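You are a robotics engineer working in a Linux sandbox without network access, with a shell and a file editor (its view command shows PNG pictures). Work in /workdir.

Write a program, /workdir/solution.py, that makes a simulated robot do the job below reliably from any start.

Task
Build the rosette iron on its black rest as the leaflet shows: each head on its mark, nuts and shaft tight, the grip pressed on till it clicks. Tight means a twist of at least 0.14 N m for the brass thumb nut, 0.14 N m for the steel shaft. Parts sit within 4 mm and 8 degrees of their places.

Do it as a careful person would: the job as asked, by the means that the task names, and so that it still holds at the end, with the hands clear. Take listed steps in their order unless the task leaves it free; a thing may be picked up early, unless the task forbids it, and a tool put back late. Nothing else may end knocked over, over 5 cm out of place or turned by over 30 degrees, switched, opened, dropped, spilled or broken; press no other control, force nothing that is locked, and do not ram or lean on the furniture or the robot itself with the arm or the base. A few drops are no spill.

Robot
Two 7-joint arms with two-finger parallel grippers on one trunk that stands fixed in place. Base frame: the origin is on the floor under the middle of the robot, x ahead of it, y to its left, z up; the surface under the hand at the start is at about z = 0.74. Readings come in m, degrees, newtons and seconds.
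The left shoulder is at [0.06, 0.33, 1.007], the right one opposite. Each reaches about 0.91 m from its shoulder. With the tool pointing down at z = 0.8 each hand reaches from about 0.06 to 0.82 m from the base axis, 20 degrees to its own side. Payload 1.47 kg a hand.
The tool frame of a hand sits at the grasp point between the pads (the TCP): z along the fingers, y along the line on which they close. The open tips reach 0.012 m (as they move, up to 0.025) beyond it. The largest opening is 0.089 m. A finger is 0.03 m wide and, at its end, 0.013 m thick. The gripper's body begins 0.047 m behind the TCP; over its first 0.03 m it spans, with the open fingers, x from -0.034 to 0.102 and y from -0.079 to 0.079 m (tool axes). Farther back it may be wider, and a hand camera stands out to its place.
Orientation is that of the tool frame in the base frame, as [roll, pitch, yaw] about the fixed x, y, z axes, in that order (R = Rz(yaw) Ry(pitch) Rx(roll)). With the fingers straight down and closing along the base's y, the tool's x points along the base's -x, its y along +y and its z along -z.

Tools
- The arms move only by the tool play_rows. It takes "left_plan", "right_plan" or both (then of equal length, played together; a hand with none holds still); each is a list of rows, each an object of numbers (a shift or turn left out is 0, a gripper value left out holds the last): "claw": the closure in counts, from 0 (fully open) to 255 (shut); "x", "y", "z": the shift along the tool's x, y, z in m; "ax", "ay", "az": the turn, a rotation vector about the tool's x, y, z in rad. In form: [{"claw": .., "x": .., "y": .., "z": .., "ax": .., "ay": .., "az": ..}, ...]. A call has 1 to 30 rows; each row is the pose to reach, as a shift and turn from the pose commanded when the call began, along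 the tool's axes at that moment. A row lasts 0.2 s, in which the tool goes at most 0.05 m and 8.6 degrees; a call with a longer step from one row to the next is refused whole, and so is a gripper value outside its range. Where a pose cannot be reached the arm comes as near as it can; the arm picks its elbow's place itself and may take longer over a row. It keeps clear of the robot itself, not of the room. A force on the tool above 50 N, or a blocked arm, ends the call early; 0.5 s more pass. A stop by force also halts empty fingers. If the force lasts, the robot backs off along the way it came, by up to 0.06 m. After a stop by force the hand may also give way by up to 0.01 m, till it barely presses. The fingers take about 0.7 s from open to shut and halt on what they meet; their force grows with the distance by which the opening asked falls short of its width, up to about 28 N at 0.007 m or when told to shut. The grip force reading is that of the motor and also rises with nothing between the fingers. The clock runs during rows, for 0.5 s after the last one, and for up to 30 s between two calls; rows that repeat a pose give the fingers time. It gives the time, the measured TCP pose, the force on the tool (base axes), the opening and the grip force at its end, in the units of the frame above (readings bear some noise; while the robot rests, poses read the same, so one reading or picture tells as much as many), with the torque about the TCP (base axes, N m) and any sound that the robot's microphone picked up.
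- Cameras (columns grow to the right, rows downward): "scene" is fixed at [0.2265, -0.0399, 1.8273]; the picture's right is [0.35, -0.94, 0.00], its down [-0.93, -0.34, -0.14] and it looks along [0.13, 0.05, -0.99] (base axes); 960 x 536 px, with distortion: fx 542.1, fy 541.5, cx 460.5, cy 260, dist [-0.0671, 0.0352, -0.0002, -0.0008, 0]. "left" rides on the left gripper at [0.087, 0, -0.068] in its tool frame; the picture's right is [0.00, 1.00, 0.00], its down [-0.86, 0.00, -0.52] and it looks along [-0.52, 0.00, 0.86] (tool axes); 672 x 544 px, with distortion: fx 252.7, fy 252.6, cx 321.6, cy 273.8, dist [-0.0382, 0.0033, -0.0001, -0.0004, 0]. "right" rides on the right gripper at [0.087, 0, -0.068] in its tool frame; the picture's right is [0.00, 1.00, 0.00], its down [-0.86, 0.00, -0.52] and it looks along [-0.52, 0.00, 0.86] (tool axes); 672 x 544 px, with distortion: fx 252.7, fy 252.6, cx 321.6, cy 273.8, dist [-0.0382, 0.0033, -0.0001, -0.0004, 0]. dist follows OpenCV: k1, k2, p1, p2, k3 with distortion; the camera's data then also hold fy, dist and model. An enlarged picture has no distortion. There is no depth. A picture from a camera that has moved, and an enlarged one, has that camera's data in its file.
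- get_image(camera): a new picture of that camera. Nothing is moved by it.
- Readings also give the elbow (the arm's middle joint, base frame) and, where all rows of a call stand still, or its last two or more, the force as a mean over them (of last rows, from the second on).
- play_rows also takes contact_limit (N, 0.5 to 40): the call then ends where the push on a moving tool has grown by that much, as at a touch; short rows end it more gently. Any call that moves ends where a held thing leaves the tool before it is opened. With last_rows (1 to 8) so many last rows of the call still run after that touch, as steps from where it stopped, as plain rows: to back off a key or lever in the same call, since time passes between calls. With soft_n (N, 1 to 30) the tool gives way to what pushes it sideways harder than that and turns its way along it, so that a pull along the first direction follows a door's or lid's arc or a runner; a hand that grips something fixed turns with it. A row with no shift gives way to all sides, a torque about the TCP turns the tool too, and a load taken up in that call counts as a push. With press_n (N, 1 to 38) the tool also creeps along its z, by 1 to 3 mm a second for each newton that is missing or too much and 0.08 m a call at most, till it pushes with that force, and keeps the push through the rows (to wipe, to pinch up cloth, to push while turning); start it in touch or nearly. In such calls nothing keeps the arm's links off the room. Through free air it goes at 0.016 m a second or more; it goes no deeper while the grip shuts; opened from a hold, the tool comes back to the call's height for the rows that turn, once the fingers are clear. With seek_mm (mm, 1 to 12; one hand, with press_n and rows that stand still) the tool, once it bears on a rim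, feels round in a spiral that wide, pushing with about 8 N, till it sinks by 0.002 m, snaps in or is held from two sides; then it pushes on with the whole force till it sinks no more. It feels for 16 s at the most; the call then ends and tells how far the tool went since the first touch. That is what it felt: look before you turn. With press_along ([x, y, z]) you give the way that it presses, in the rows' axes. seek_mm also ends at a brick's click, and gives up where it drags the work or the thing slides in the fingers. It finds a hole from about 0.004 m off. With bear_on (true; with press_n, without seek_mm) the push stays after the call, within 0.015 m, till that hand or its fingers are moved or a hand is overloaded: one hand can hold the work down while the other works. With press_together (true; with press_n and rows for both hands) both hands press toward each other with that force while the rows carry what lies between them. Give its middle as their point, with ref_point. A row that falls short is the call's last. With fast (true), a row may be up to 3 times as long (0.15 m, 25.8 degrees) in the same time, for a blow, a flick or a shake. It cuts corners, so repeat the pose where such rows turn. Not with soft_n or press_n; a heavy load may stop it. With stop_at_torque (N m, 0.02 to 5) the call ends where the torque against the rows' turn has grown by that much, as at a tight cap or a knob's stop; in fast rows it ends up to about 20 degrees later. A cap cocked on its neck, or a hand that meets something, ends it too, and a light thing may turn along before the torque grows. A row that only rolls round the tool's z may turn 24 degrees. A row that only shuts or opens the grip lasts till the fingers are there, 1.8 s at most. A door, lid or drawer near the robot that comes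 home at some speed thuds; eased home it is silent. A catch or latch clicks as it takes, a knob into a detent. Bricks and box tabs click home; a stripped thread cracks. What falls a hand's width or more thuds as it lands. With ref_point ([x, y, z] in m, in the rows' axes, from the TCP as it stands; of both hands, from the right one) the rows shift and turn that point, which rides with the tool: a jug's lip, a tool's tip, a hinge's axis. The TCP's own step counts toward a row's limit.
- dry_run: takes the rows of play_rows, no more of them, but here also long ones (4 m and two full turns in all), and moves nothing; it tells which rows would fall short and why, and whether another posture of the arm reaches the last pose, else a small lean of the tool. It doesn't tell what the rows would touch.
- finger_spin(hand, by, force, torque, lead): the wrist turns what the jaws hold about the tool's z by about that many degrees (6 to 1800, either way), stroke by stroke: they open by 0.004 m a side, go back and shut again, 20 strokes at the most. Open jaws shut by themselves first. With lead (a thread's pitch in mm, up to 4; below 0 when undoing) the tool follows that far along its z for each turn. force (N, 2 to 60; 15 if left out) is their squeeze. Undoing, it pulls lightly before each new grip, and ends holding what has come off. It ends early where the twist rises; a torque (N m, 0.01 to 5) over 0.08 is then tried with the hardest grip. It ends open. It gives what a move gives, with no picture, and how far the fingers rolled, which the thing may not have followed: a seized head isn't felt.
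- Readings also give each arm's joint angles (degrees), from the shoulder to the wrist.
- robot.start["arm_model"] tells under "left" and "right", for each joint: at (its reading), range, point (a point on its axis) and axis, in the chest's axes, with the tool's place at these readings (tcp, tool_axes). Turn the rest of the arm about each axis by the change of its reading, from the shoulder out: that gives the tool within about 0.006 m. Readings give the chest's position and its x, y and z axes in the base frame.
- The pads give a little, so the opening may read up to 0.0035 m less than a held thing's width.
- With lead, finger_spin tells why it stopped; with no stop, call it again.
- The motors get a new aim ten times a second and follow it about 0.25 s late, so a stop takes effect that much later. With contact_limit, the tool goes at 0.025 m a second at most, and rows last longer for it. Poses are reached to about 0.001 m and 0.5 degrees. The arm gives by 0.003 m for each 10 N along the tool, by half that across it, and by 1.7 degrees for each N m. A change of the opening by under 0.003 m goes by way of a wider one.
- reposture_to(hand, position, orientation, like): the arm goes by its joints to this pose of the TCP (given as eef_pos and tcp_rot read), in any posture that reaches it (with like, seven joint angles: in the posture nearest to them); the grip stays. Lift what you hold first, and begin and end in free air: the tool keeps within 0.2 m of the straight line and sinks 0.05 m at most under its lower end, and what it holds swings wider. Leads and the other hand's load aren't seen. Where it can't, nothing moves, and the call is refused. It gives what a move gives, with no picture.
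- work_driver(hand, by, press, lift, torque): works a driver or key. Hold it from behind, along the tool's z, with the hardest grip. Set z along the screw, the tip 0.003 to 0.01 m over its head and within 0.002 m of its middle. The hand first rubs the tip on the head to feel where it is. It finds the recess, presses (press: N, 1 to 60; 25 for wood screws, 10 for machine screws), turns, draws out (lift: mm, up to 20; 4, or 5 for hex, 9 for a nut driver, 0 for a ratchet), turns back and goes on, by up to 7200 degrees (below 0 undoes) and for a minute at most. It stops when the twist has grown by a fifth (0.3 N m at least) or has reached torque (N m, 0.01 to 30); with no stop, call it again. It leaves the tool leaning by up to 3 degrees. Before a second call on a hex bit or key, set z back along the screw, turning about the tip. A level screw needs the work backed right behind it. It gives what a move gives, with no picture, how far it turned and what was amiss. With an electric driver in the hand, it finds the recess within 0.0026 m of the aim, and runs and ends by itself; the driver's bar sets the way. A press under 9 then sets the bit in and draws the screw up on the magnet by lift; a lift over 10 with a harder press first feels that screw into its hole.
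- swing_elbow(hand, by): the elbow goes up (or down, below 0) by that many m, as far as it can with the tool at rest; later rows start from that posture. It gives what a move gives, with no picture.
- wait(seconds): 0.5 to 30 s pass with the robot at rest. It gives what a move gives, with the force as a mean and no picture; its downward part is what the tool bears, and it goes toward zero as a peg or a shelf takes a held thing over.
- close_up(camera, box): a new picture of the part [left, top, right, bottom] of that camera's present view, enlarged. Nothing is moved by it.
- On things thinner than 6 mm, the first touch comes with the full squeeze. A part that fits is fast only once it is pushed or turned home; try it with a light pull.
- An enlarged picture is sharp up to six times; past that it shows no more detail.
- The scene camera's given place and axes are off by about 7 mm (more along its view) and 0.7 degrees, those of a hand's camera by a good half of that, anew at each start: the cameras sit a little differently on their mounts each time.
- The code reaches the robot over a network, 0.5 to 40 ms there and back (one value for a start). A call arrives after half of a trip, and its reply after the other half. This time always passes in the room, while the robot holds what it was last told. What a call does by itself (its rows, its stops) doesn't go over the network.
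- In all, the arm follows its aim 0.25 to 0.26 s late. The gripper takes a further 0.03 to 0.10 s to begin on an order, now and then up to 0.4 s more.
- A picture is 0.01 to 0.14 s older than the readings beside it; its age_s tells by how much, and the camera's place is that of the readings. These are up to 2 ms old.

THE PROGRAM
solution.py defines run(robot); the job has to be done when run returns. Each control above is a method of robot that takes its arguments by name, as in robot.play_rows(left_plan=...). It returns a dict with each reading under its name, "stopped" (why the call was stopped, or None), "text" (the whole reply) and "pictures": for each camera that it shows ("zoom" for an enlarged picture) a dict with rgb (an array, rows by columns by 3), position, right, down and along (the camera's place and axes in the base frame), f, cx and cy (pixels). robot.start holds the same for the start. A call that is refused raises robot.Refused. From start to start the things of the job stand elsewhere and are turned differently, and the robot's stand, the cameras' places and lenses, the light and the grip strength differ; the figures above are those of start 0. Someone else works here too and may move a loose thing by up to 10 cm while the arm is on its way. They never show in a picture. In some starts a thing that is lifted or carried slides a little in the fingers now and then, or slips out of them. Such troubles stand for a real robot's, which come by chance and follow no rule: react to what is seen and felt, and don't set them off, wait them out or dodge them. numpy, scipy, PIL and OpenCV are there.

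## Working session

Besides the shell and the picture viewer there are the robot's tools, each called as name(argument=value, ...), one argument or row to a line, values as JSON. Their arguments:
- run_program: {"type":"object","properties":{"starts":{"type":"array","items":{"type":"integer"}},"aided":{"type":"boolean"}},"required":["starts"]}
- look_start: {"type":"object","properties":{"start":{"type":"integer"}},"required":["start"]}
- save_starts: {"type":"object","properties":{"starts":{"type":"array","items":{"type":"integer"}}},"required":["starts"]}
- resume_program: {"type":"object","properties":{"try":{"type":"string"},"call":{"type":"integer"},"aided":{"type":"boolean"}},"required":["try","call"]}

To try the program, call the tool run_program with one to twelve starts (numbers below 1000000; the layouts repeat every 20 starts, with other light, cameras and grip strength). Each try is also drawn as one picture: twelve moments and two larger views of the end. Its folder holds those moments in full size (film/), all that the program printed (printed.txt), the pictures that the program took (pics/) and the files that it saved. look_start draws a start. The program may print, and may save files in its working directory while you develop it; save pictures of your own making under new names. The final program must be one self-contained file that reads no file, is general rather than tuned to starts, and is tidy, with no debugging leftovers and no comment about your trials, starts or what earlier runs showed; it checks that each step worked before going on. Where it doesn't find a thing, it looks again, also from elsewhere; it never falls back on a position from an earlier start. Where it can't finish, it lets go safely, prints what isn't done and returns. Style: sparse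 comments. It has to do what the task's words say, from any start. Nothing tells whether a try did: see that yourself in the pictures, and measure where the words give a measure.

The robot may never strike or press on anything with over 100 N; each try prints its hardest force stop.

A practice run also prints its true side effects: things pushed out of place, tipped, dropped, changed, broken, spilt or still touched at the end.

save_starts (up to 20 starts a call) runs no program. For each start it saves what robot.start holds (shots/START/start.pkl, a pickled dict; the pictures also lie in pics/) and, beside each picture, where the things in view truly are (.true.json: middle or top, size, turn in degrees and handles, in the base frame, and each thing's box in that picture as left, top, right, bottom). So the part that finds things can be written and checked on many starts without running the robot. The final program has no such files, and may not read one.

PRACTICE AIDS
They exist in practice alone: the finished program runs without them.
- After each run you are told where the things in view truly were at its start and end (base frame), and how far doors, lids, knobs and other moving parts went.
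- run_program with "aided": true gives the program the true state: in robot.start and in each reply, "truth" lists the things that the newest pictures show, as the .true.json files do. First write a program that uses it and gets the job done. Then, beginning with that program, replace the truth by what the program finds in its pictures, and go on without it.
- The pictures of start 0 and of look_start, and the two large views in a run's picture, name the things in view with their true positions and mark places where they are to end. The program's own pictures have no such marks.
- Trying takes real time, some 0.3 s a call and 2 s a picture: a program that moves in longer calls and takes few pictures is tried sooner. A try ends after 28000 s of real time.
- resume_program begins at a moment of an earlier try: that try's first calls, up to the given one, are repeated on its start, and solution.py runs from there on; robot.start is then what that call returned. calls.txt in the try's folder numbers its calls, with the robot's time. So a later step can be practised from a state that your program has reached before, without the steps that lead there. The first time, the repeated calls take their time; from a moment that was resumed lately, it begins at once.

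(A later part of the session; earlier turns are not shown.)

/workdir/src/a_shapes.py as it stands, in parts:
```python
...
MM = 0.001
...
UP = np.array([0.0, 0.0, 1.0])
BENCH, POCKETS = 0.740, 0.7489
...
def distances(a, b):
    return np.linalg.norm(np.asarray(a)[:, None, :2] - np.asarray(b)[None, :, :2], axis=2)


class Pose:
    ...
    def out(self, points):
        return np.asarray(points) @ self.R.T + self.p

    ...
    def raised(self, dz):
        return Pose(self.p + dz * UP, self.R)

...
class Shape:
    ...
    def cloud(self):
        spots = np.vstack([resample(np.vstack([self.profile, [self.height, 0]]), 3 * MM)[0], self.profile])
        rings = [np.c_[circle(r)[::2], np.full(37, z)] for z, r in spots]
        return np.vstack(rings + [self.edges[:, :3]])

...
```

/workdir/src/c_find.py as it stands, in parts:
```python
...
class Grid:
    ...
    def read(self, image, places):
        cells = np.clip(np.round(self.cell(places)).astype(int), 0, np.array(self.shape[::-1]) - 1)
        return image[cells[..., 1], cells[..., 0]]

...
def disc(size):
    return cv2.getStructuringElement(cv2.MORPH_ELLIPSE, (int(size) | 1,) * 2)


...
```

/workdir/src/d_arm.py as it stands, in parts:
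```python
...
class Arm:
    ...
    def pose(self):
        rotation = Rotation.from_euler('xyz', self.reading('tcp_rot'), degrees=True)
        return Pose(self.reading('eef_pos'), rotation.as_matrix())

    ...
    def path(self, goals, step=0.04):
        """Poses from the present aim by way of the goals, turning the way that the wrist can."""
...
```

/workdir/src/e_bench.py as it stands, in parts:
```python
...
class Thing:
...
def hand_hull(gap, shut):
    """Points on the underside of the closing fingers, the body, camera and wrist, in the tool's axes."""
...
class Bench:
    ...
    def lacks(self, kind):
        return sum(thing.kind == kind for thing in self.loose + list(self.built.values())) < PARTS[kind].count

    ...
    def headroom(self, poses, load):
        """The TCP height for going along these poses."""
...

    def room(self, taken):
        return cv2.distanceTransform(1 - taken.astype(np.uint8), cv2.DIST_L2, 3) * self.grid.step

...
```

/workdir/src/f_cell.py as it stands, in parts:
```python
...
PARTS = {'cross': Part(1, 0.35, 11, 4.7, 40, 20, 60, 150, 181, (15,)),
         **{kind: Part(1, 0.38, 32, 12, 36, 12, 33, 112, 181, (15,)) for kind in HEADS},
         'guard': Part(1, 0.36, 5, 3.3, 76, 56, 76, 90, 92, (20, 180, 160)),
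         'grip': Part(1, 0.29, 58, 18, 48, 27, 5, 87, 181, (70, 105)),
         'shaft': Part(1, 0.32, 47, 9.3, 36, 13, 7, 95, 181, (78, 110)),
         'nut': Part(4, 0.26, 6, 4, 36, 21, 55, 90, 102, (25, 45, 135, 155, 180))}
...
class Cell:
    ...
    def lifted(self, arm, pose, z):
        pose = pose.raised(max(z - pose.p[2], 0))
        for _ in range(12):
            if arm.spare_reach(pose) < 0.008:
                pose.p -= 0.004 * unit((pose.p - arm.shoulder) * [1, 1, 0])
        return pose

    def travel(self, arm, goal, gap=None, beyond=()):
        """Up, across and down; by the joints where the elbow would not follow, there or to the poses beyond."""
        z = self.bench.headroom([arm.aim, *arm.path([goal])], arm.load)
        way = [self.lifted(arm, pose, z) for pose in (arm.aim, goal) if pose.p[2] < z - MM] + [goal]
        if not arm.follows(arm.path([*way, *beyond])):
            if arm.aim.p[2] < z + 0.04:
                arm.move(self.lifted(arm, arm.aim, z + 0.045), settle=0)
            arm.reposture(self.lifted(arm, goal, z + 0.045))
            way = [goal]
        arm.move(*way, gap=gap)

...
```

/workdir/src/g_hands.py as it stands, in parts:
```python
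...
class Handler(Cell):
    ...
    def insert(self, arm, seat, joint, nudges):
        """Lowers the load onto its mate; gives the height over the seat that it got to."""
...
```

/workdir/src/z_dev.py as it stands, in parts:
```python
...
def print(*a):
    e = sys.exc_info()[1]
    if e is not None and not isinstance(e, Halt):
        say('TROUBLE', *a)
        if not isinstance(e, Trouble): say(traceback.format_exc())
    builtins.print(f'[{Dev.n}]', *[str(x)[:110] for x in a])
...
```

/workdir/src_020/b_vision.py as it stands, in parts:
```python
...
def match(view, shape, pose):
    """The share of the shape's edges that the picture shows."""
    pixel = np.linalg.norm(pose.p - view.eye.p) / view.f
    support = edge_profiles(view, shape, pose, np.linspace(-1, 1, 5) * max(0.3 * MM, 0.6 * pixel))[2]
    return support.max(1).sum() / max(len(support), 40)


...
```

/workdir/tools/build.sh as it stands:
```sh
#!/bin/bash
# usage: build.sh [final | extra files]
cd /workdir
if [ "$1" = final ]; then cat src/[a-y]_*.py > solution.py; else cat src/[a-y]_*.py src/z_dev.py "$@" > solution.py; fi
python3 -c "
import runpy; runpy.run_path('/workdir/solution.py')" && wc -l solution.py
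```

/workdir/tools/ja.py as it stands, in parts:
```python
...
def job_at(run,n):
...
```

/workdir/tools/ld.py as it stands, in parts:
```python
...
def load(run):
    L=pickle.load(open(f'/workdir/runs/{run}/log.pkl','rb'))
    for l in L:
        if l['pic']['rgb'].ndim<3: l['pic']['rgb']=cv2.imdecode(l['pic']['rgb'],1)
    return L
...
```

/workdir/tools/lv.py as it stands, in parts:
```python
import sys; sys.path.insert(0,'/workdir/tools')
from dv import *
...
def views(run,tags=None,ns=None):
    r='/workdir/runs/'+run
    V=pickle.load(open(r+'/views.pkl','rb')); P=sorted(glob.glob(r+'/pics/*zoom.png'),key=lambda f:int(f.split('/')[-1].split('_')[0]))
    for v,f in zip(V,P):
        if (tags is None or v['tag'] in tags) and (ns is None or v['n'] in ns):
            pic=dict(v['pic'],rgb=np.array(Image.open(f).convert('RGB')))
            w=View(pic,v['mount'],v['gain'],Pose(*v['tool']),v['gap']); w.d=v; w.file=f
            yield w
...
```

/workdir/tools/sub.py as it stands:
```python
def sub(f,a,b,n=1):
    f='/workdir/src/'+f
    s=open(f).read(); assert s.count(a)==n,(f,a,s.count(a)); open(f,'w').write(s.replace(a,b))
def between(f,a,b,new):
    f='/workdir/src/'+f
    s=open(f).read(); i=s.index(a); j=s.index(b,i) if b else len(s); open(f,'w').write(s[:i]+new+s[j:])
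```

```bash
cd /workdir; cat > /tmp/mv.py <<'E'
import sys,re,glob,pickle,numpy as np
np.set_printoptions(precision=0,suppress=True)
for f in sorted(glob.glob('/workdir/runs/0*/trace.txt')):
    run=f.split('/')[-2]
    if int(run[:3])<14: continue
    L=open(f).read().split('\n')
    try: V=pickle.load(open(f.replace('trace.txt','views.pkl'),'rb'))
    except Exception: continue
    steps=[(int(re.match(r'\[(\d+)',l)[1]),l.split('STEP')[1]) for l in L if 'STEP' in l]
    last={}; out=[]
    for v in V:
        for t in v['truth']:
            k=[k for k in ('star','heart','wheel','flower','cross','guard','shaft','grip') if k in t['name']]
            if not k: continue
            k=k[0]; c=np.array(t['centre'])
            first=min([int(re.match(r'\[(\d+)',l)[1]) for l in L if re.search(r'picked \w+ '+k,l)]+[9999])
            if k in last and v['n']<first and np.linalg.norm(c-last[k][0])>0.012:
                out.append((k,last[k][1],v['n'],round(np.linalg.norm(c-last[k][0])*1e3),[s[1] for s in steps if s[0]<=v['n']][-1:]))
            last[k]=(c,v['n'])
    if out: print(run,out)
E
timeout 550 python3 /tmp/mv.py
```

```text
014_start40 [('flower', 55, 60, 171, [' the flower head']), ('flower', 60, 65, 32, [' the wheel head']), ('wheel', 69, 74, 321, [' the wheel head']), ('wheel', 74, 79, 33, [' the star head']), ('star', 83, 88, 351, [' the star head']), ('star', 88, 93, 31, [' the heart head']), ('heart', 99, 104, 328, [' the heart head']), ('heart', 104, 109, 31, [' the cross']), ('cross', 115, 120, 263, [' the cross']), ('cross', 120, 125, 47, [' the nut on the flower head']), ('shaft', 375, 380, 290, [' the shaft']), ('shaft', 380, 383, 35, [' the shaft']), ('guard', 416, 421, 410, [' the guard']), ('guard', 421, 427, 76, [' the grip']), ('grip', 429, 434, 269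, [' the grip']), ('grip', 434, 440, 68, [' the grip'])]
014_start41 [('flower', 62, 68, 145, [' the flower head']), ('flower', 68, 74, 32, [' the wheel head']), ('wheel', 79, 85, 207, [' the wheel head']), ('wheel', 85, 93, 34, [' the star head']), ('star', 99, 105, 183, [' the star head']), ('star', 113, 119, 33, [' the star head']), ('star', 123, 128, 33, [' the star head']), ('star', 128, 133, 33, [' the star head']), ('star', 138, 143, 32, [' the star head']), ('star', 143, 148, 32, [' the heart head']), ('heart', 153, 159, 348, [' the heart head']), ('heart', 159, 165, 31, [' the cross']), ('cross', 170, 176, 183, [' the cross']), ('cross', 176, 182, 49, [' the nut on the flower head']), ('shaft', 418, 423, 266, [' the shaft']), ('shaft', 423, 426, 33, [' the shaft']), ('guard', 459, 465, 369, [' the guard']), ('guard', 473, 480, 75, [' the grip']), ('grip', 494, 500, 480, [' the grip']), ('grip', 508, 522, 71, [' the grip'])]
014_start43 [('flower', 59, 64, 193, [' the flower head']), ('flower', 64, 69, 33, [' the wheel head']), ('wheel', 73, 78, 429, [' the wheel head']), ('wheel', 78, 84, 33, [' the star head']), ('star', 90, 96, 174, [' the star head'])]
014_start44 [('flower', 50, 55, 369, [' the flower head']), ('flower', 62, 67, 33, [' the wheel head']), ('wheel', 71, 76, 330, [' the wheel head']), ('wheel', 76, 81, 32, [' the star head']), ('star', 85, 90, 271, [' the star head']), ('star', 90, 95, 31, [' the heart head']), ('heart', 99, 104, 231, [' the heart head']), ('heart', 104, 109, 32, [' the cross']), ('cross', 114, 119, 303, [' the cross']), ('cross', 119, 124, 49, [' the nut on the star head']), ('shaft', 368, 373, 292, [' the shaft']), ('shaft', 380, 384, 35, [' the shaft']), ('guard', 417, 422, 315, [' the guard']), ('guard', 422, 428, 75, [' the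 grip']), ('grip', 430, 435, 377, [' the grip']), ('grip', 435, 442, 69, [' the grip'])]
014_start46 [('flower', 51, 56, 105, [' the flower head']), ('flower', 56, 61, 32, [' the wheel head']), ('wheel', 65, 70, 371, [' the wheel head']), ('wheel', 70, 75, 32, [' the star head']), ('star', 79, 84, 279, [' the star head']), ('star', 84, 89, 33, [' the heart head']), ('heart', 93, 99, 352, [' the heart head']), ('heart', 99, 104, 32, [' the cross']), ('cross', 109, 114, 209, [' the cross']), ('cross', 114, 119, 49, [' the nut on the flower head']), ('shaft', 348, 353, 265, [' the shaft']), ('shaft', 353, 356, 34, [' the shaft']), ('guard', 389, 394, 430, [' the guard']), ('guard', 394, 400, 75, [' the grip']), ('grip', 495, 500, 253, [' the grip']), ('grip', 500, 508, 70, [' the grip'])]
014_start47 [('flower', 51, 56, 120, [' the flower head']), ('flower', 56, 61, 31, [' the wheel head']), ('wheel', 65, 70, 332, [' the wheel head']), ('wheel', 70, 75, 32, [' the star head']), ('star', 77, 79, 74, [' the star head']), ('star', 86, 92, 350, [' the star head']), ('star', 92, 97, 34, [' the star head']), ('star', 101, 106, 32, [' the star head']), ('star', 106, 111, 32, [' the star head']), ('star', 115, 120, 31, [' the star head']), ('star', 120, 125, 31, [' the heart head']), ('heart', 129, 134, 359, [' the heart head']), ('heart', 134, 139, 32, [' the cross']), ('cross', 145, 150, 202, [' the cross']), ('cross', 150, 155, 46, [' the nut on the star head']), ('shaft', 402, 407, 288, [' the shaft']), ('shaft', 407, 410, 35, [' the shaft']), ('guard', 444, 450, 387, [' the guard']), ('guard', 450, 458, 77, [' the grip']), ('grip', 461, 466, 311, [' the grip']), ('grip', 466, 473, 67, [' the grip'])]
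014_start48 [('flower', 58, 63, 193, [' the flower head']), ('flower', 63, 68, 31, [' the wheel head']), ('wheel', 74, 80, 450, [' the wheel head']), ('wheel', 80, 85, 31, [' the star head']), ('star', 89, 94, 206, [' the star head']), ('star', 94, 99, 31, [' the heart head']), ('heart', 104, 110, 253, [' the heart head']), ('heart', 110, 115, 32, [' the cross']), ('cross', 122, 127, 220, [' the cross']), ('cross', 127, 132, 47, [' the nut on the flower head'])]
014_start50 [('flower', 57, 62, 165, [' the flower head']), ('flower', 62, 67, 31, [' the wheel head']), ('wheel', 71, 76, 184, [' the wheel head']), ('wheel', 76, 81, 31, [' the star head']), ('star', 85, 90, 254, [' the star head']), ('star', 90, 95, 31, [' the heart head']), ('heart', 100, 106, 470, [' the heart head']), ('heart', 106, 111, 32, [' the cross']), ('cross', 118, 123, 222, [' the cross']), ('cross', 123, 128, 48, [' the nut on the flower head']), ('shaft', 355, 360, 288, [' the shaft']), ('shaft', 360, 363, 35, [' the shaft']), ('guard', 397, 402, 387, [' the guard']), ('guard', 402, 409, 74, [' the grip']), ('grip', 412, 417, 301, [' the grip']), ('grip', 417, 424, 69, [' the grip'])]
014_start53 [('flower', 53, 58, 136, [' the flower head']), ('flower', 58, 65, 178, [' the flower head']), ('flower', 69, 74, 181, [' the flower head']), ('flower', 74, 80, 33, [' the wheel head']), ('wheel', 84, 89, 397, [' the wheel head']), ('wheel', 89, 94, 32, [' the star head']), ('star', 98, 103, 169, [' the star head']), ('star', 103, 109, 31, [' the heart head']), ('heart', 111, 113, 63, [' the heart head']), ('heart', 119, 124, 274, [' the heart head']), ('heart', 124, 129, 32, [' the cross']), ('cross', 134, 139, 235, [' the cross']), ('cross', 139, 145, 50, [' the nut on the star head']), ('shaft', 408,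 413, 322, [' the shaft']), ('shaft', 413, 417, 36, [' the shaft']), ('guard', 450, 455, 455, [' the guard']), ('guard', 455, 461, 75, [' the grip']), ('grip', 463, 468, 359, [' the grip']), ('grip', 468, 475, 70, [' the grip'])]
014_start54 [('flower', 67, 73, 200, [' the flower head']), ('flower', 80, 86, 32, [' the wheel head']), ('wheel', 91, 97, 389, [' the wheel head']), ('wheel', 97, 102, 33, [' the star head']), ('star', 108, 113, 209, [' the star head']), ('star', 113, 119, 31, [' the heart head']), ('heart', 125, 132, 229, [' the heart head']), ('heart', 132, 137, 33, [' the cross']), ('cross', 144, 150, 203, [' the cross']), ('cross', 150, 156, 46, [' the nut on the flower head'])]
014_start58 [('flower', 55, 61, 150, [' the flower head']), ('flower', 61, 67, 31, [' the wheel head']), ('wheel', 71, 77, 368, [' the wheel head']), ('wheel', 77, 82, 33, [' the star head']), ('star', 88, 93, 167, [' the star head']), ('star', 93, 98, 33, [' the heart head']), ('heart', 104, 110, 440, [' the heart head']), ('heart', 110, 115, 32, [' the cross']), ('cross', 122, 127, 210, [' the cross']), ('cross', 127, 132, 51, [' the nut on the flower head']), ('shaft', 387, 393, 306, [' the shaft']), ('shaft', 400, 403, 35, [' the shaft']), ('guard', 437, 443, 459, [' the guard']), ('guard', 443, 450, 76, [' the grip']), ('grip', 452, 457, 380, [' the grip']), ('grip', 457, 463, 70, [' the grip'])]
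014_start59 [('flower', 50, 55, 129, [' the flower head']), ('flower', 55, 60, 31, [' the wheel head']), ('wheel', 64, 69, 440, [' the wheel head']), ('wheel', 69, 76, 31, [' the star head']), ('star', 80, 85, 146, [' the star head']), ('star', 85, 90, 31, [' the heart head']), ('heart', 94, 99, 246, [' the heart head']), ('heart', 99, 104, 32, [' the cross']), ('cross', 129, 134, 389, [' the cross']), ('cross', 134, 139, 49, [' the nut on the star head'])]
019_start25 [('flower', 57, 59, 98, [' place flower'])]
020_start22 [('wheel', 66, 68, 80, [' place wheel'])]
022_start76 [('wheel', 78, 80, 72, [' place wheel'])]
022_start77 [('heart', 105, 107, 58, [' place heart'])]
024_start69 [('heart', 105, 107, 79, [' place heart'])]
026_start72 [('heart', 147, 150, 65, [' place heart'])]
027_start78 [('wheel', 70, 72, 85, [' place wheel'])]
027_start79 [('flower', 73, 77, 71, [' place flower'])]
```

```bash
cd /workdir; cp -r src src_027; cat > /tmp/e.py <<'E'
import sys; sys.path.insert(0,'/workdir/tools')
from sub import *
sub('e_bench.py','''    def room(self, taken):''','''    def skim(self, poses, load):
        """These poses at the least heights that carry a load clear, so that it never has far to fall."""
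        width = PARTS[load.kind].width * MM
        hull = np.vstack([hand_hull(width, width), load.pose.out(load.shape.cloud[::3])])
        heights = cv2.dilate(np.maximum(self.heights(), BENCH + (0.06 if load.kind == 'shaft' else 0.02)), disc(27))
        clouds = [tool.out(hull) - tool.p[2] * UP for tool in poses]
        needed = np.array([(self.grid.read(heights, cloud) - cloud[:, 2]).max() + 0.012 for cloud in clouds])
        needed[[0, -1]] = np.maximum(needed[[0, -1]], [poses[0].p[2], poses[-1].p[2]])
        places = [tool.p for tool in poses]
        return [tool.raised(z - tool.p[2]) for tool, z in zip(poses, (needed - distances(places, places)).max(1))]

    def room(self, taken):''')
sub('f_cell.py','''        z = self.bench.headroom([arm.aim, *arm.path([goal])], arm.load)
        way = [self.lifted(arm, pose, z) for pose in (arm.aim, goal) if pose.p[2] < z - MM] + [goal]
''','''        poses = [arm.aim, *arm.path([goal])]
        z = self.bench.headroom(poses, arm.load)
        way = [self.lifted(arm, pose, z) for pose in (arm.aim, goal) if pose.p[2] < z - MM] + [goal]
        if arm.load and not any(self.bench.lacks(kind) for kind in set(PARTS) - {'nut', 'guard', arm.load.kind}):
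            way = [self.lifted(arm, pose, 0) for pose in self.bench.skim(poses, arm.load)] + [goal]
''')
E
python3 /tmp/e.py; tools/build.sh; cat tools/lv.py | head -30
```

```text
2175 solution.py
import sys; sys.path.insert(0,'/workdir/tools')
from dv import *
import pickle,glob
from PIL import Image
def views(run,tags=None,ns=None):
    r='/workdir/runs/'+run
    V=pickle.load(open(r+'/views.pkl','rb')); P=sorted(glob.glob(r+'/pics/*zoom.png'),key=lambda f:int(f.split('/')[-1].split('_')[0]))
    for v,f in zip(V,P):
        if (tags is None or v['tag'] in tags) and (ns is None or v['n'] in ns):
            pic=dict(v['pic'],rgb=np.array(Image.open(f).convert('RGB')))
            w=View(pic,v['mount'],v['gain'],Pose(*v['tool']),v['gap']); w.d=v; w.file=f
            yield w
def save(ims,cols,name='/workdir/v/m.png',sc=1):
    H=max(i.shape[0] for i in ims);W=max(i.shape[1] for i in ims); rows=-(-len(ims)//cols)
    M=np.zeros((rows*H,cols*W,3),np.uint8)
    for k,im in enumerate(ims): M[k//cols*H:k//cols*H+im.shape[0],k%cols*W:k%cols*W+im.shape[1]]=im
    if sc!=1: M=cv2.resize(M,None,fx=sc,fy=sc,interpolation=cv2.INTER_AREA)
    Image.fromarray(M).save(name)
```

```bash
cd /workdir; cat > /tmp/t.py <<'E'
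import sys; sys.path.insert(0,'/workdir/tools')
from ja import *
np.set_printoptions(precision=0,suppress=True,linewidth=200)
for run in ('027_start77','027_start64'):
  V=pickle.load(open(f'/workdir/runs/{run}/views.pkl','rb'))
  j=job_at(run,60)
  for a,b in zip(V,V[1:]):
    if b['tag']=='present' and a['tag']=='examine':
        j.bench.loose=[Thing(k,Pose(p,R_),s) for k,p,R_,s in b['loose']]
        j.bench.built={k:Thing(x,Pose(p,R_)) for k,(x,p,R_) in b['built'].items()}
        arm=[x for x in j.arms if x.hand==b['hand']][0]
        k,p,R_=b['load']; load=Thing(k,Pose(p,R_))
        t=min([Thing(k2,Pose(p2,R2)) for k2,p2,R2,s in a['loose'] if k2==k],key=lambda t:np.linalg.norm(t.pose.p[:2]-a['tool'][0][:2]))
        tool=Pose(*a['tool']); tool=tool.raised(t.lowest-Thing(k,tool*load.pose).lowest); arm.aim=tool
        poses=[tool,*arm.path([Pose(*b['tool'])])]
        t0=time.time(); s=j.bench.skim(poses,load); dt=time.time()-t0
        print(k,round(dt,2),'old',round((j.bench.headroom(poses,load)-tool.p[2]+t.lowest-BENCH)*1e3),np.array([(Thing(k,x*load.pose).lowest-BENCH)*1e3 for x in s]),[kk for kk in PARTS if j.bench.lacks(kk)])
E
timeout 300 python3 /tmp/t.py
```

```text
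flower 0.03 old 122 [32. 32. 32. 32. 32. 32. 47.] ['flower']
wheel 0.02 old 122 [32. 32. 32. 51. 87. 87. 51.] ['wheel']
star 0.03 old 122 [32. 35. 67. 87. 87. 87. 52.] ['star']
heart 0.03 old 122 [32. 32. 32. 32. 32. 32. 32. 47. 87. 87. 87. 48.] ['heart']
cross 0.02 old 122 [ 32.  35.  66.  87.  87.  87. 108.] ['cross']
nut 0.03 old 122 [ 32.  32.  32.  32.  32.  47.  84.  94.  97. 110.] ['nut']
nut 0.03 old 140 [ 52.  51.  50.  49.  87.  87.  97.  97. 110.] ['nut']
flower 0.05 old 122 [32. 46. 83. 83. 83. 46. 32. 32. 32. 32. 47.] ['flower']
wheel 0.05 old 122 [32. 32. 32. 32. 32. 50. 87. 87. 87. 50.] ['wheel']
star 0.04 old 122 [32. 32. 32. 32. 48. 87. 67. 47.] ['star']
heart 0.04 old 122 [32. 49. 87. 87. 87. 87. 49.] ['heart']
cross 0.04 old 122 [ 45.  32.  56.  87.  87.  87. 109.] ['cross']
nut 0.04 old 122 [ 36.  70.  87.  96.  97.  97. 109.] ['nut']
nut 0.05 old 122 [ 62.  98. 102. 102.  65.  32.  45.  43.  49.  86. 110.] ['nut']
nut 0.05 old 141 [ 32.  32.  32.  32.  51.  85. 122. 123. 122.  85.  48.  32.  50.  87. 109.] ['nut']
shaft 0.05 old 122 [ 72.  72.  72.  72.  72.  72.  87.  97. 119.] ['shaft']
guard 0.05 old 205 [ 32.  32.  49.  80. 112. 124. 156. 187. 202.] ['guard']
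grip 0.05 old 205 [ 32.  32.  32.  32.  32.  56.  89. 121. 154. 187. 209.] ['grip']
```

run_program(
  starts=[74,77,64,63,80,22,26,43],
  aided=true,
)

```text
start 74: the program ran to its end; ended at 1063 s after 538 calls; force stops 0; side effects: none; picture: runs/028_start74/film.png
truly, at the start (base frame, m): star head middle [0.659, 0.193, 0.773], turned -45.0 degrees; heart head middle [0.54, 0.26, 0.777], turned 100.0 degrees; wheel head middle [0.399, 0.411, 0.778], turned 77.0 degrees; flower head middle [0.363, 0.217, 0.773], turned 101.0 degrees; steel cross middle [0.557, -0.081, 0.763], turned 178.0 degrees; copper splash guard middle [0.616, -0.321, 0.745], turned 145.0 degrees; brass thumb nut middle [0.677, -0.025, 0.746], turned -105.0 degrees; brass thumb nut middle [0.467, -0.312, 0.746], turned 22.0 degrees; brass thumb nut middle [0.596, -0.224, 0.754], turned 132.0 degrees; brass thumb nut middle [0.383, 0.003, 0.746], turned 100.0 degrees; steel shaft middle [0.635, -0.143, 0.799], turned -90.0 degrees; wooden grip middle [0.658, 0.048, 0.782], turned 140.0 degrees; green drying board middle [0.535, -0.155, 0.759], turned -90.0 degrees; black iron rest middle [0.5, 0.09, 0.746], turned -90.0 degrees; green silicone mat middle [0.507, 0.362, 0.742], turned -87.0 degrees; iron leaflet middle [0.842, 0.008, 0.873], turned -93.0 degrees
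truly, at the end (base frame, m): star head middle [0.462, 0.13, 0.782], turned -90.0 degrees; heart head middle [0.454, 0.05, 0.782], turned -90.0 degrees; wheel head middle [0.54, 0.05, 0.782], turned 44.0 degrees; flower head middle [0.541, 0.13, 0.782], turned 149.0 degrees; steel cross middle [0.5, 0.089, 0.81], turned 179.0 degrees; copper splash guard middle [0.5, 0.09, 0.866], turned 174.0 degrees; brass thumb nut middle [0.459, 0.05, 0.805], turned -107.0 degrees; brass thumb nut middle [0.54, 0.05, 0.805], turned 19.0 degrees; brass thumb nut middle [0.46, 0.129, 0.805], turned 151.0 degrees; brass thumb nut middle [0.541, 0.13, 0.805], turned 61.0 degrees; steel shaft middle [0.5, 0.089, 0.864], turned -54.0 degrees; wooden grip middle [0.5, 0.089, 0.914], turned 136.0 degrees; long mould wall middle [0.42, -0.48, 0.779], turned -90.0 degrees; short mould wall middle [0.522, -0.425, 0.779], turned -90.0 degrees; long mould wall middle [0.47, -0.48, 0.779], turned -90.0 degrees; yellow mould pin middle [0.596, -0.405, 0.78], turned -90.0 degrees
[217] a nut on the flower head: the nut did not go on
[538] The iron is built.
[538] t 1063.2 calls 538 cpu 101

start 77: the program ran to its end; ended at 986 s after 484 calls; force stops 0; side effects: none; picture: runs/028_start77/film.png
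truly, at the start (base frame, m): star head middle [0.606, -0.048, 0.773], turned 174.0 degrees; heart head middle [0.398, 0.381, 0.773], turned -45.0 degrees; wheel head middle [0.631, 0.116, 0.773], turned 155.0 degrees; flower head middle [0.498, 0.25, 0.778], turned -14.0 degrees; steel cross middle [0.469, -0.193, 0.763], turned 54.0 degrees; copper splash guard middle [0.645, -0.36, 0.75], turned -79.0 degrees; brass thumb nut middle [0.613, -0.184, 0.754], turned 133.0 degrees; brass thumb nut middle [0.457, -0.429, 0.746], turned 81.0 degrees; brass thumb nut middle [0.348, -0.2, 0.754], turned -31.0 degrees; brass thumb nut middle [0.413, -0.3, 0.754], turned 77.0 degrees; steel shaft middle [0.585, -0.243, 0.799], turned -90.0 degrees; wooden grip middle [0.337, 0.052, 0.782], turned 103.0 degrees; green drying board middle [0.485, -0.255, 0.759], turned -90.0 degrees; green silicone mat middle [0.449, 0.187, 0.742], turned -91.0 degrees; yellow mould pin middle [0.546, -0.505, 0.78], turned -90.0 degrees; black iron rest middle [0.45, -0.01, 0.746], turned -90.0 degrees
truly, at the end (base frame, m): star head middle [0.41, 0.028, 0.782], turned -162.0 degrees; heart head middle [0.404, -0.048, 0.782], turned -89.0 degrees; wheel head middle [0.49, -0.05, 0.782], turned 134.0 degrees; flower head middle [0.491, 0.03, 0.782], turned -32.0 degrees; steel cross middle [0.449, -0.01, 0.81], turned 90.0 degrees; copper splash guard middle [0.449, -0.009, 0.866], turned -34.0 degrees; brass thumb nut middle [0.49, -0.05, 0.805], turned 124.0 degrees; brass thumb nut middle [0.409, -0.048, 0.805], turned 108.0 degrees; brass thumb nut middle [0.41, 0.031, 0.805], turned -21.0 degrees; brass thumb nut middle [0.491, 0.03, 0.805], turned 87.0 degrees; steel shaft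 middle [0.449, -0.01, 0.864], turned -49.0 degrees; wooden grip middle [0.449, -0.01, 0.914], turned 107.0 degrees; short mould wall middle [0.472, -0.525, 0.779], turned -90.0 degrees; yellow mould pin middle [0.546, -0.505, 0.78], turned -90.0 degrees; long mould wall middle [0.42, -0.58, 0.779], turned -90.0 degrees; yellow mould pin middle [0.546, -0.555, 0.78], turned -90.0 degrees
[484] The iron is built.
[484] t 985.7 calls 484 cpu 97

start 64: the program ran to its end; ended at 1445 s after 734 calls; force stops 0; side effects: none; picture: runs/028_start64/film.png
truly, at the start (base frame, m): star head middle [0.624, 0.196, 0.773], turned 14.0 degrees; heart head middle [0.6, 0.067, 0.773], turned -81.0 degrees; wheel head middle [0.479, 0.279, 0.778], turned 101.0 degrees; flower head middle [0.443, 0.394, 0.773], turned 30.0 degrees; steel cross middle [0.508, -0.29, 0.763], turned 87.0 degrees; copper splash guard middle [0.372, -0.248, 0.753], turned -76.0 degrees; brass thumb nut middle [0.338, -0.112, 0.746], turned 22.0 degrees; brass thumb nut middle [0.631, -0.356, 0.75], turned 91.0 degrees; brass thumb nut middle [0.677, -0.273, 0.746], turned -118.0 degrees; brass thumb nut middle [0.426, -0.407, 0.746], turned 140.0 degrees; steel shaft middle [0.585, -0.243, 0.799], turned -90.0 degrees; wooden grip middle [0.421, -0.332, 0.79], turned -155.0 degrees; green silicone mat middle [0.443, 0.216, 0.742], turned -91.0 degrees; green drying board middle [0.485, -0.255, 0.759], turned -90.0 degrees; black iron rest middle [0.45, -0.01, 0.746], turned -90.0 degrees
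truly, at the end (base frame, m): star head middle [0.411, 0.033, 0.782], turned -20.0 degrees; heart head middle [0.406, -0.048, 0.782], turned -91.0 degrees; wheel head middle [0.49, -0.049, 0.782], turned 88.0 degrees; flower head middle [0.49, 0.03, 0.782], turned -30.0 degrees; steel cross middle [0.45, -0.01, 0.81], turned 90.0 degrees; copper splash guard middle [0.45, -0.009, 0.866], turned -62.0 degrees; brass thumb nut middle [0.49, 0.03, 0.805], turned 16.0 degrees; brass thumb nut middle [0.49, -0.049, 0.805], turned 164.0 degrees; brass thumb nut middle [0.41, 0.031, 0.805], turned -103.0 degrees; brass thumb nut middle [0.41, -0.048, 0.805], turned -122.0 degrees; steel shaft middle [0.45, -0.01, 0.864], turned -56.0 degrees; wooden grip middle [0.45, -0.01, 0.914], turned -124.0 degrees; short mould wall middle [0.472, -0.525, 0.779], turned -90.0 degrees; yellow mould pin middle [0.546, -0.505, 0.78], turned -90.0 degrees; long mould wall middle [0.42, -0.58, 0.779], turned -90.0 degrees; yellow mould pin middle [0.546, -0.555, 0.78], turned -90.0 degrees
[170] a nut on the flower head: the nut is not where it was
[399] a nut on the wheel head: the nut slipped
[413] a nut on the wheel head: the nut is not where it was
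[420] a nut on the wheel head: the nut is not where it was
[497] a nut on the heart head: the fingers met something beside the nut
[505] a nut on the heart head: the nut slipped
[734] The iron is built.
[734] t 1444.6 calls 734 cpu 226

start 63: the program ran to its end; ended at 950 s after 448 calls; force stops 0; side effects: none; picture: runs/028_start63/film.png
truly, at the start (base frame, m): star head middle [0.466, 0.361, 0.778], turned 46.0 degrees; heart head middle [0.66, 0.415, 0.773], turned -162.0 degrees; wheel head middle [0.492, 0.528, 0.773], turned 123.0 degrees; flower head middle [0.348, 0.302, 0.776], turned 116.0 degrees; steel cross middle [0.475, -0.105, 0.763], turned -90.0 degrees; copper splash guard middle [0.529, -0.269, 0.745], turned 41.0 degrees; brass thumb nut middle [0.372, 0.023, 0.75], turned -178.0 degrees; brass thumb nut middle [0.429, -0.183, 0.754], turned -179.0 degrees; brass thumb nut middle [0.551, -0.185, 0.754], turned -32.0 degrees; brass thumb nut middle [0.667, -0.176, 0.746], turned -91.0 degrees; steel shaft middle [0.585, -0.093, 0.799], turned -90.0 degrees; wooden grip middle [0.587, 0.108, 0.782], turned 126.0 degrees; green drying board middle [0.485, -0.105, 0.759], turned -90.0 degrees; green silicone mat middle [0.486, 0.352, 0.742], turned -102.0 degrees; black iron rest middle [0.45, 0.14, 0.746], turned -90.0 degrees; yellow mould pin middle [0.546, -0.356, 0.78], turned -90.0 degrees
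truly, at the end (base frame, m): star head middle [0.408, 0.18, 0.782], turned 55.0 degrees; heart head middle [0.405, 0.099, 0.782], turned -91.0 degrees; wheel head middle [0.49, 0.1, 0.782], turned 90.0 degrees; flower head middle [0.49, 0.18, 0.782], turned 91.0 degrees; steel cross middle [0.45, 0.139, 0.81], turned -90.0 degrees; copper splash guard middle [0.451, 0.139, 0.866], turned 74.0 degrees; brass thumb nut middle [0.49, 0.18, 0.805], turned -30.0 degrees; brass thumb nut middle [0.41, 0.099, 0.805], turned -159.0 degrees; brass thumb nut middle [0.49, 0.1, 0.805], turned -37.0 degrees; brass thumb nut middle [0.41, 0.179, 0.805], turned -69.0 degrees; steel shaft middle [0.45, 0.139, 0.864], turned -54.0 degrees; wooden grip middle [0.45, 0.139, 0.914], turned 126.0 degrees; short mould wall middle [0.472, -0.375, 0.779], turned -90.0 degrees; yellow mould pin middle [0.546, -0.356, 0.78], turned -90.0 degrees; long mould wall middle [0.42, -0.43, 0.779], turned -90.0 degrees; yellow mould pin middle [0.546, -0.405, 0.78], turned -90.0 degrees
[94] the heart head on its mark: the heart is not where it was
[402] the guard on the shaft: the guard slipped
[448] The iron is built.
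[448] t 949.9 calls 448 cpu 113

start 80: the program ran to its end; ended at 1109 s after 535 calls; force stops 0; side effects: none; picture: runs/028_start80/film.png
truly, at the start (base frame, m): star head middle [0.435, 0.372, 0.773], turned -32.0 degrees; heart head middle [0.297, 0.271, 0.776], turned -48.0 degrees; wheel head middle [0.566, 0.244, 0.773], turned 146.0 degrees; flower head middle [0.591, 0.098, 0.773], turned -45.0 degrees; steel cross middle [0.425, -0.255, 0.763], turned -90.0 degrees; copper splash guard middle [0.473, -0.365, 0.753], turned 144.0 degrees; brass thumb nut middle [0.288, -0.052, 0.746], turned -12.0 degrees; brass thumb nut middle [0.324, -0.424, 0.746], turned 118.0 degrees; brass thumb nut middle [0.46, -0.145, 0.754], turned -10.0 degrees; brass thumb nut middle [0.648, -0.335, 0.746], turned 171.0 degrees; steel shaft middle [0.535, -0.243, 0.799], turned -90.0 degrees; wooden grip middle [0.574, -0.055, 0.782], turned 83.0 degrees; green drying board middle [0.435, -0.255, 0.759], turned -90.0 degrees; black iron rest middle [0.4, -0.01, 0.746], turned -90.0 degrees; green silicone mat middle [0.41, 0.225, 0.742], turned -90.0 degrees; yellow mould pin middle [0.496, -0.505, 0.78], turned -90.0 degrees
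truly, at the end (base frame, m): star head middle [0.363, 0.03, 0.782], turned -90.0 degrees; heart head middle [0.355, -0.05, 0.782], turned -90.0 degrees; wheel head middle [0.44, -0.05, 0.782], turned 135.0 degrees; flower head middle [0.44, 0.03, 0.782], turned -31.0 degrees; steel cross middle [0.401, -0.01, 0.81], turned -90.0 degrees; copper splash guard middle [0.401, -0.01, 0.866], turned -157.0 degrees; brass thumb nut middle [0.361, 0.03, 0.805], turned -5.0 degrees; brass thumb nut middle [0.44, -0.05, 0.805], turned 154.0 degrees; brass thumb nut middle [0.44, 0.03, 0.805], turned -1.0 degrees; brass thumb nut middle [0.36, -0.05, 0.805], turned -175.0 degrees; steel shaft middle [0.401, -0.01, 0.864], turned -46.0 degrees; wooden grip middle [0.401, -0.01, 0.914], turned 99.0 degrees; yellow mould pin middle [0.496, -0.505, 0.78], turned -90.0 degrees; short mould wall middle [0.422, -0.525, 0.779], turned -90.0 degrees; yellow mould pin middle [0.496, -0.555, 0.78], turned -90.0 degrees; yellow mould pin middle [0.496, -0.605, 0.78], turned -90.0 degrees
[87] the star head on its mark: the star slipped
[104] the star head on its mark: the star is not where it was
[152] the cross on the studs: the cross does not lie in the fingers as it was taken
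[161] the cross on the studs: the cross is not where it was
[362] a nut on the wheel head: the nut slipped
[515] the grip on the shaft: the grip is not where it was
[535] The iron is built.
[535] t 1108.6 calls 535 cpu 149

start 22: the program ran to its end; ended at 1050 s after 509 calls; force stops 0; side effects: none; picture: runs/028_start22/film.png
truly, at the start (base frame, m): star head middle [0.624, 0.121, 0.773], turned 179.0 degrees; heart head middle [0.48, 0.347, 0.778], turned 112.0 degrees; wheel head middle [0.472, 0.196, 0.778], turned -47.0 degrees; flower head middle [0.626, 0.229, 0.773], turned -113.0 degrees; steel cross middle [0.483, -0.293, 0.763], turned -77.0 degrees; copper splash guard middle [0.63, -0.056, 0.745], turned 54.0 degrees; brass thumb nut middle [0.454, 0.116, 0.746], turned -141.0 degrees; brass thumb nut middle [0.527, -0.4, 0.754], turned -41.0 degrees; brass thumb nut middle [0.515, -0.122, 0.746], turned 115.0 degrees; brass thumb nut middle [0.636, -0.358, 0.754], turned -40.0 degrees; steel shaft middle [0.587, -0.256, 0.799], turned -77.0 degrees; wooden grip middle [0.595, 0.034, 0.782], turned -45.0 degrees; green silicone mat middle [0.461, 0.263, 0.742], turned -90.0 degrees; black iron rest middle [0.45, -0.01, 0.746], turned -90.0 degrees; green drying board middle [0.492, -0.291, 0.759], turned -77.0 degrees; yellow mould pin middle [0.546, -0.505, 0.78], turned -90.0 degrees
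truly, at the end (base frame, m): star head middle [0.409, 0.029, 0.782], turned 126.0 degrees; heart head middle [0.406, -0.048, 0.782], turned -91.0 degrees; wheel head middle [0.491, -0.049, 0.782], turned -47.0 degrees; flower head middle [0.491, 0.03, 0.782], turned -91.0 degrees; steel cross middle [0.45, -0.01, 0.81], turned -90.0 degrees; copper splash guard middle [0.451, -0.01, 0.866], turned 69.0 degrees; brass thumb nut middle [0.491, 0.03, 0.805], turned -175.0 degrees; brass thumb nut middle [0.411, -0.049, 0.805], turned -13.0 degrees; brass thumb nut middle [0.411, 0.03, 0.805], turned 122.0 degrees; brass thumb nut middle [0.491, -0.049, 0.805], turned -29.0 degrees; steel shaft middle [0.45, -0.01, 0.864], turned -49.0 degrees; wooden grip middle [0.45, -0.01, 0.914], turned -60.0 degrees; short mould wall middle [0.472, -0.525, 0.779], turned -90.0 degrees; yellow mould pin middle [0.546, -0.505, 0.78], turned -90.0 degrees; long mould wall middle [0.42, -0.58, 0.779], turned -90.0 degrees; yellow mould pin middle [0.546, -0.555, 0.78], turned -90.0 degrees
[129] the cross on the studs: the cross slipped
[279] a nut on the wheel head: the left arm did not get through: stopped in row 11 (left hand): the arm was blocked 
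[397] the shaft on the cross: the shaft slipped
[409] the shaft on the cross: the shaft is not where it was
[509] The iron is built.
[509] t 1050.2 calls 509 cpu 174

start 26: the program ran to its end; ended at 1046 s after 534 calls; force stops 0; side effects: none; picture: runs/028_start26/film.png
truly, at the start (base frame, m): star head middle [0.476, 0.278, 0.778], turned -155.0 degrees; heart head middle [0.364, 0.297, 0.778], turned 35.0 degrees; wheel head middle [0.277, 0.281, 0.777], turned 67.0 degrees; flower head middle [0.535, 0.05, 0.773], turned -144.0 degrees; steel cross middle [0.382, -0.196, 0.763], turned 154.0 degrees; copper splash guard middle [0.586, -0.347, 0.749], turned 10.0 degrees; brass thumb nut middle [0.527, -0.426, 0.746], turned 77.0 degrees; brass thumb nut middle [0.582, -0.071, 0.746], turned -124.0 degrees; brass thumb nut middle [0.431, -0.418, 0.746], turned -16.0 degrees; brass thumb nut middle [0.347, -0.408, 0.746], turned 81.0 degrees; steel shaft middle [0.52, -0.219, 0.799], turned -86.0 degrees; wooden grip middle [0.431, 0.143, 0.787], turned -42.0 degrees; black iron rest middle [0.4, -0.01, 0.746], turned -90.0 degrees; yellow mould pin middle [0.496, -0.506, 0.78], turned -90.0 degrees; green silicone mat middle [0.389, 0.233, 0.742], turned -85.0 degrees; yellow mould pin middle [0.496, -0.555, 0.78], turned -90.0 degrees
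truly, at the end (base frame, m): star head middle [0.36, 0.028, 0.782], turned 125.0 degrees; heart head middle [0.356, -0.05, 0.782], turned -91.0 degrees; wheel head middle [0.44, -0.05, 0.782], turned 44.0 degrees; flower head middle [0.44, 0.029, 0.782], turned -150.0 degrees; steel cross middle [0.4, -0.011, 0.81], turned 179.0 degrees; copper splash guard middle [0.4, -0.011, 0.866], turned 57.0 degrees; brass thumb nut middle [0.44, -0.05, 0.805], turned 94.0 degrees; brass thumb nut middle [0.362, 0.03, 0.805], turned -147.0 degrees; brass thumb nut middle [0.44, 0.029, 0.805], turned 10.0 degrees; brass thumb nut middle [0.361, -0.05, 0.805], turned 106.0 degrees; steel shaft middle [0.4, -0.011, 0.864], turned -56.0 degrees; wooden grip middle [0.4, -0.011, 0.914], turned -56.0 degrees; yellow mould pin middle [0.496, -0.506, 0.78], turned -90.0 degrees; short mould wall middle [0.422, -0.525, 0.779], turned -90.0 degrees; yellow mould pin middle [0.496, -0.555, 0.78], turned -90.0 degrees; yellow mould pin middle [0.496, -0.605, 0.78], turned -90.0 degrees
[325] a nut on the heart head: the nut is not where it was
[534] The iron is built.
[534] t 1045.6 calls 534 cpu 116

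start 43: the program ran to its end; ended at 1292 s after 672 calls; force stops 0; side effects: none; picture: runs/028_start43/film.png
truly, at the start (base frame, m): star head middle [0.466, 0.361, 0.778], turned 46.0 degrees; heart head middle [0.66, 0.415, 0.773], turned -162.0 degrees; wheel head middle [0.492, 0.528, 0.773], turned 123.0 degrees; flower head middle [0.348, 0.302, 0.776], turned 116.0 degrees; steel cross middle [0.475, -0.105, 0.763], turned -90.0 degrees; copper splash guard middle [0.529, -0.269, 0.745], turned 41.0 degrees; brass thumb nut middle [0.372, 0.023, 0.75], turned -178.0 degrees; brass thumb nut middle [0.429, -0.183, 0.754], turned -179.0 degrees; brass thumb nut middle [0.551, -0.185, 0.754], turned -32.0 degrees; brass thumb nut middle [0.667, -0.176, 0.746], turned -91.0 degrees; steel shaft middle [0.585, -0.093, 0.799], turned -90.0 degrees; wooden grip middle [0.587, 0.108, 0.782], turned 126.0 degrees; green drying board middle [0.485, -0.105, 0.759], turned -90.0 degrees; green silicone mat middle [0.486, 0.352, 0.742], turned -102.0 degrees; black iron rest middle [0.45, 0.14, 0.746], turned -90.0 degrees; iron leaflet middle [0.785, 0.112, 0.873], turned -85.0 degrees
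truly, at the end (base frame, m): star head middle [0.408, 0.179, 0.782], turned 126.0 degrees; heart head middle [0.405, 0.101, 0.782], turned -91.0 degrees; wheel head middle [0.491, 0.1, 0.782], turned 87.0 degrees; flower head middle [0.49, 0.179, 0.782], turned 89.0 degrees; steel cross middle [0.45, 0.139, 0.81], turned -90.0 degrees; copper splash guard middle [0.45, 0.14, 0.866], turned 69.0 degrees; brass thumb nut middle [0.41, 0.18, 0.805], turned -39.0 degrees; brass thumb nut middle [0.41, 0.101, 0.805], turned -167.0 degrees; brass thumb nut middle [0.491, 0.1, 0.805], turned -39.0 degrees; brass thumb nut middle [0.49, 0.179, 0.805], turned -95.0 degrees; steel shaft middle [0.45, 0.139, 0.864], turned -55.0 degrees; wooden grip middle [0.45, 0.139, 0.914], turned -105.0 degrees; short mould wall middle [0.472, -0.375, 0.779], turned -90.0 degrees; yellow mould pin middle [0.546, -0.356, 0.78], turned -90.0 degrees; long mould wall middle [0.42, -0.43, 0.779], turned -90.0 degrees; yellow mould pin middle [0.546, -0.405, 0.78], turned -90.0 degrees
[103] the wheel head on its mark: the wheel is not where it was
[134] the star head on its mark: the star does not lie in the fingers as it was taken
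[143] the star head on its mark: the star is not where it was
[212] a nut on the flower head: the nut slipped
[599] the grip on the shaft: the grip slipped
[672] The iron is built.
[672] t 1291.6 calls 672 cpu 154
```

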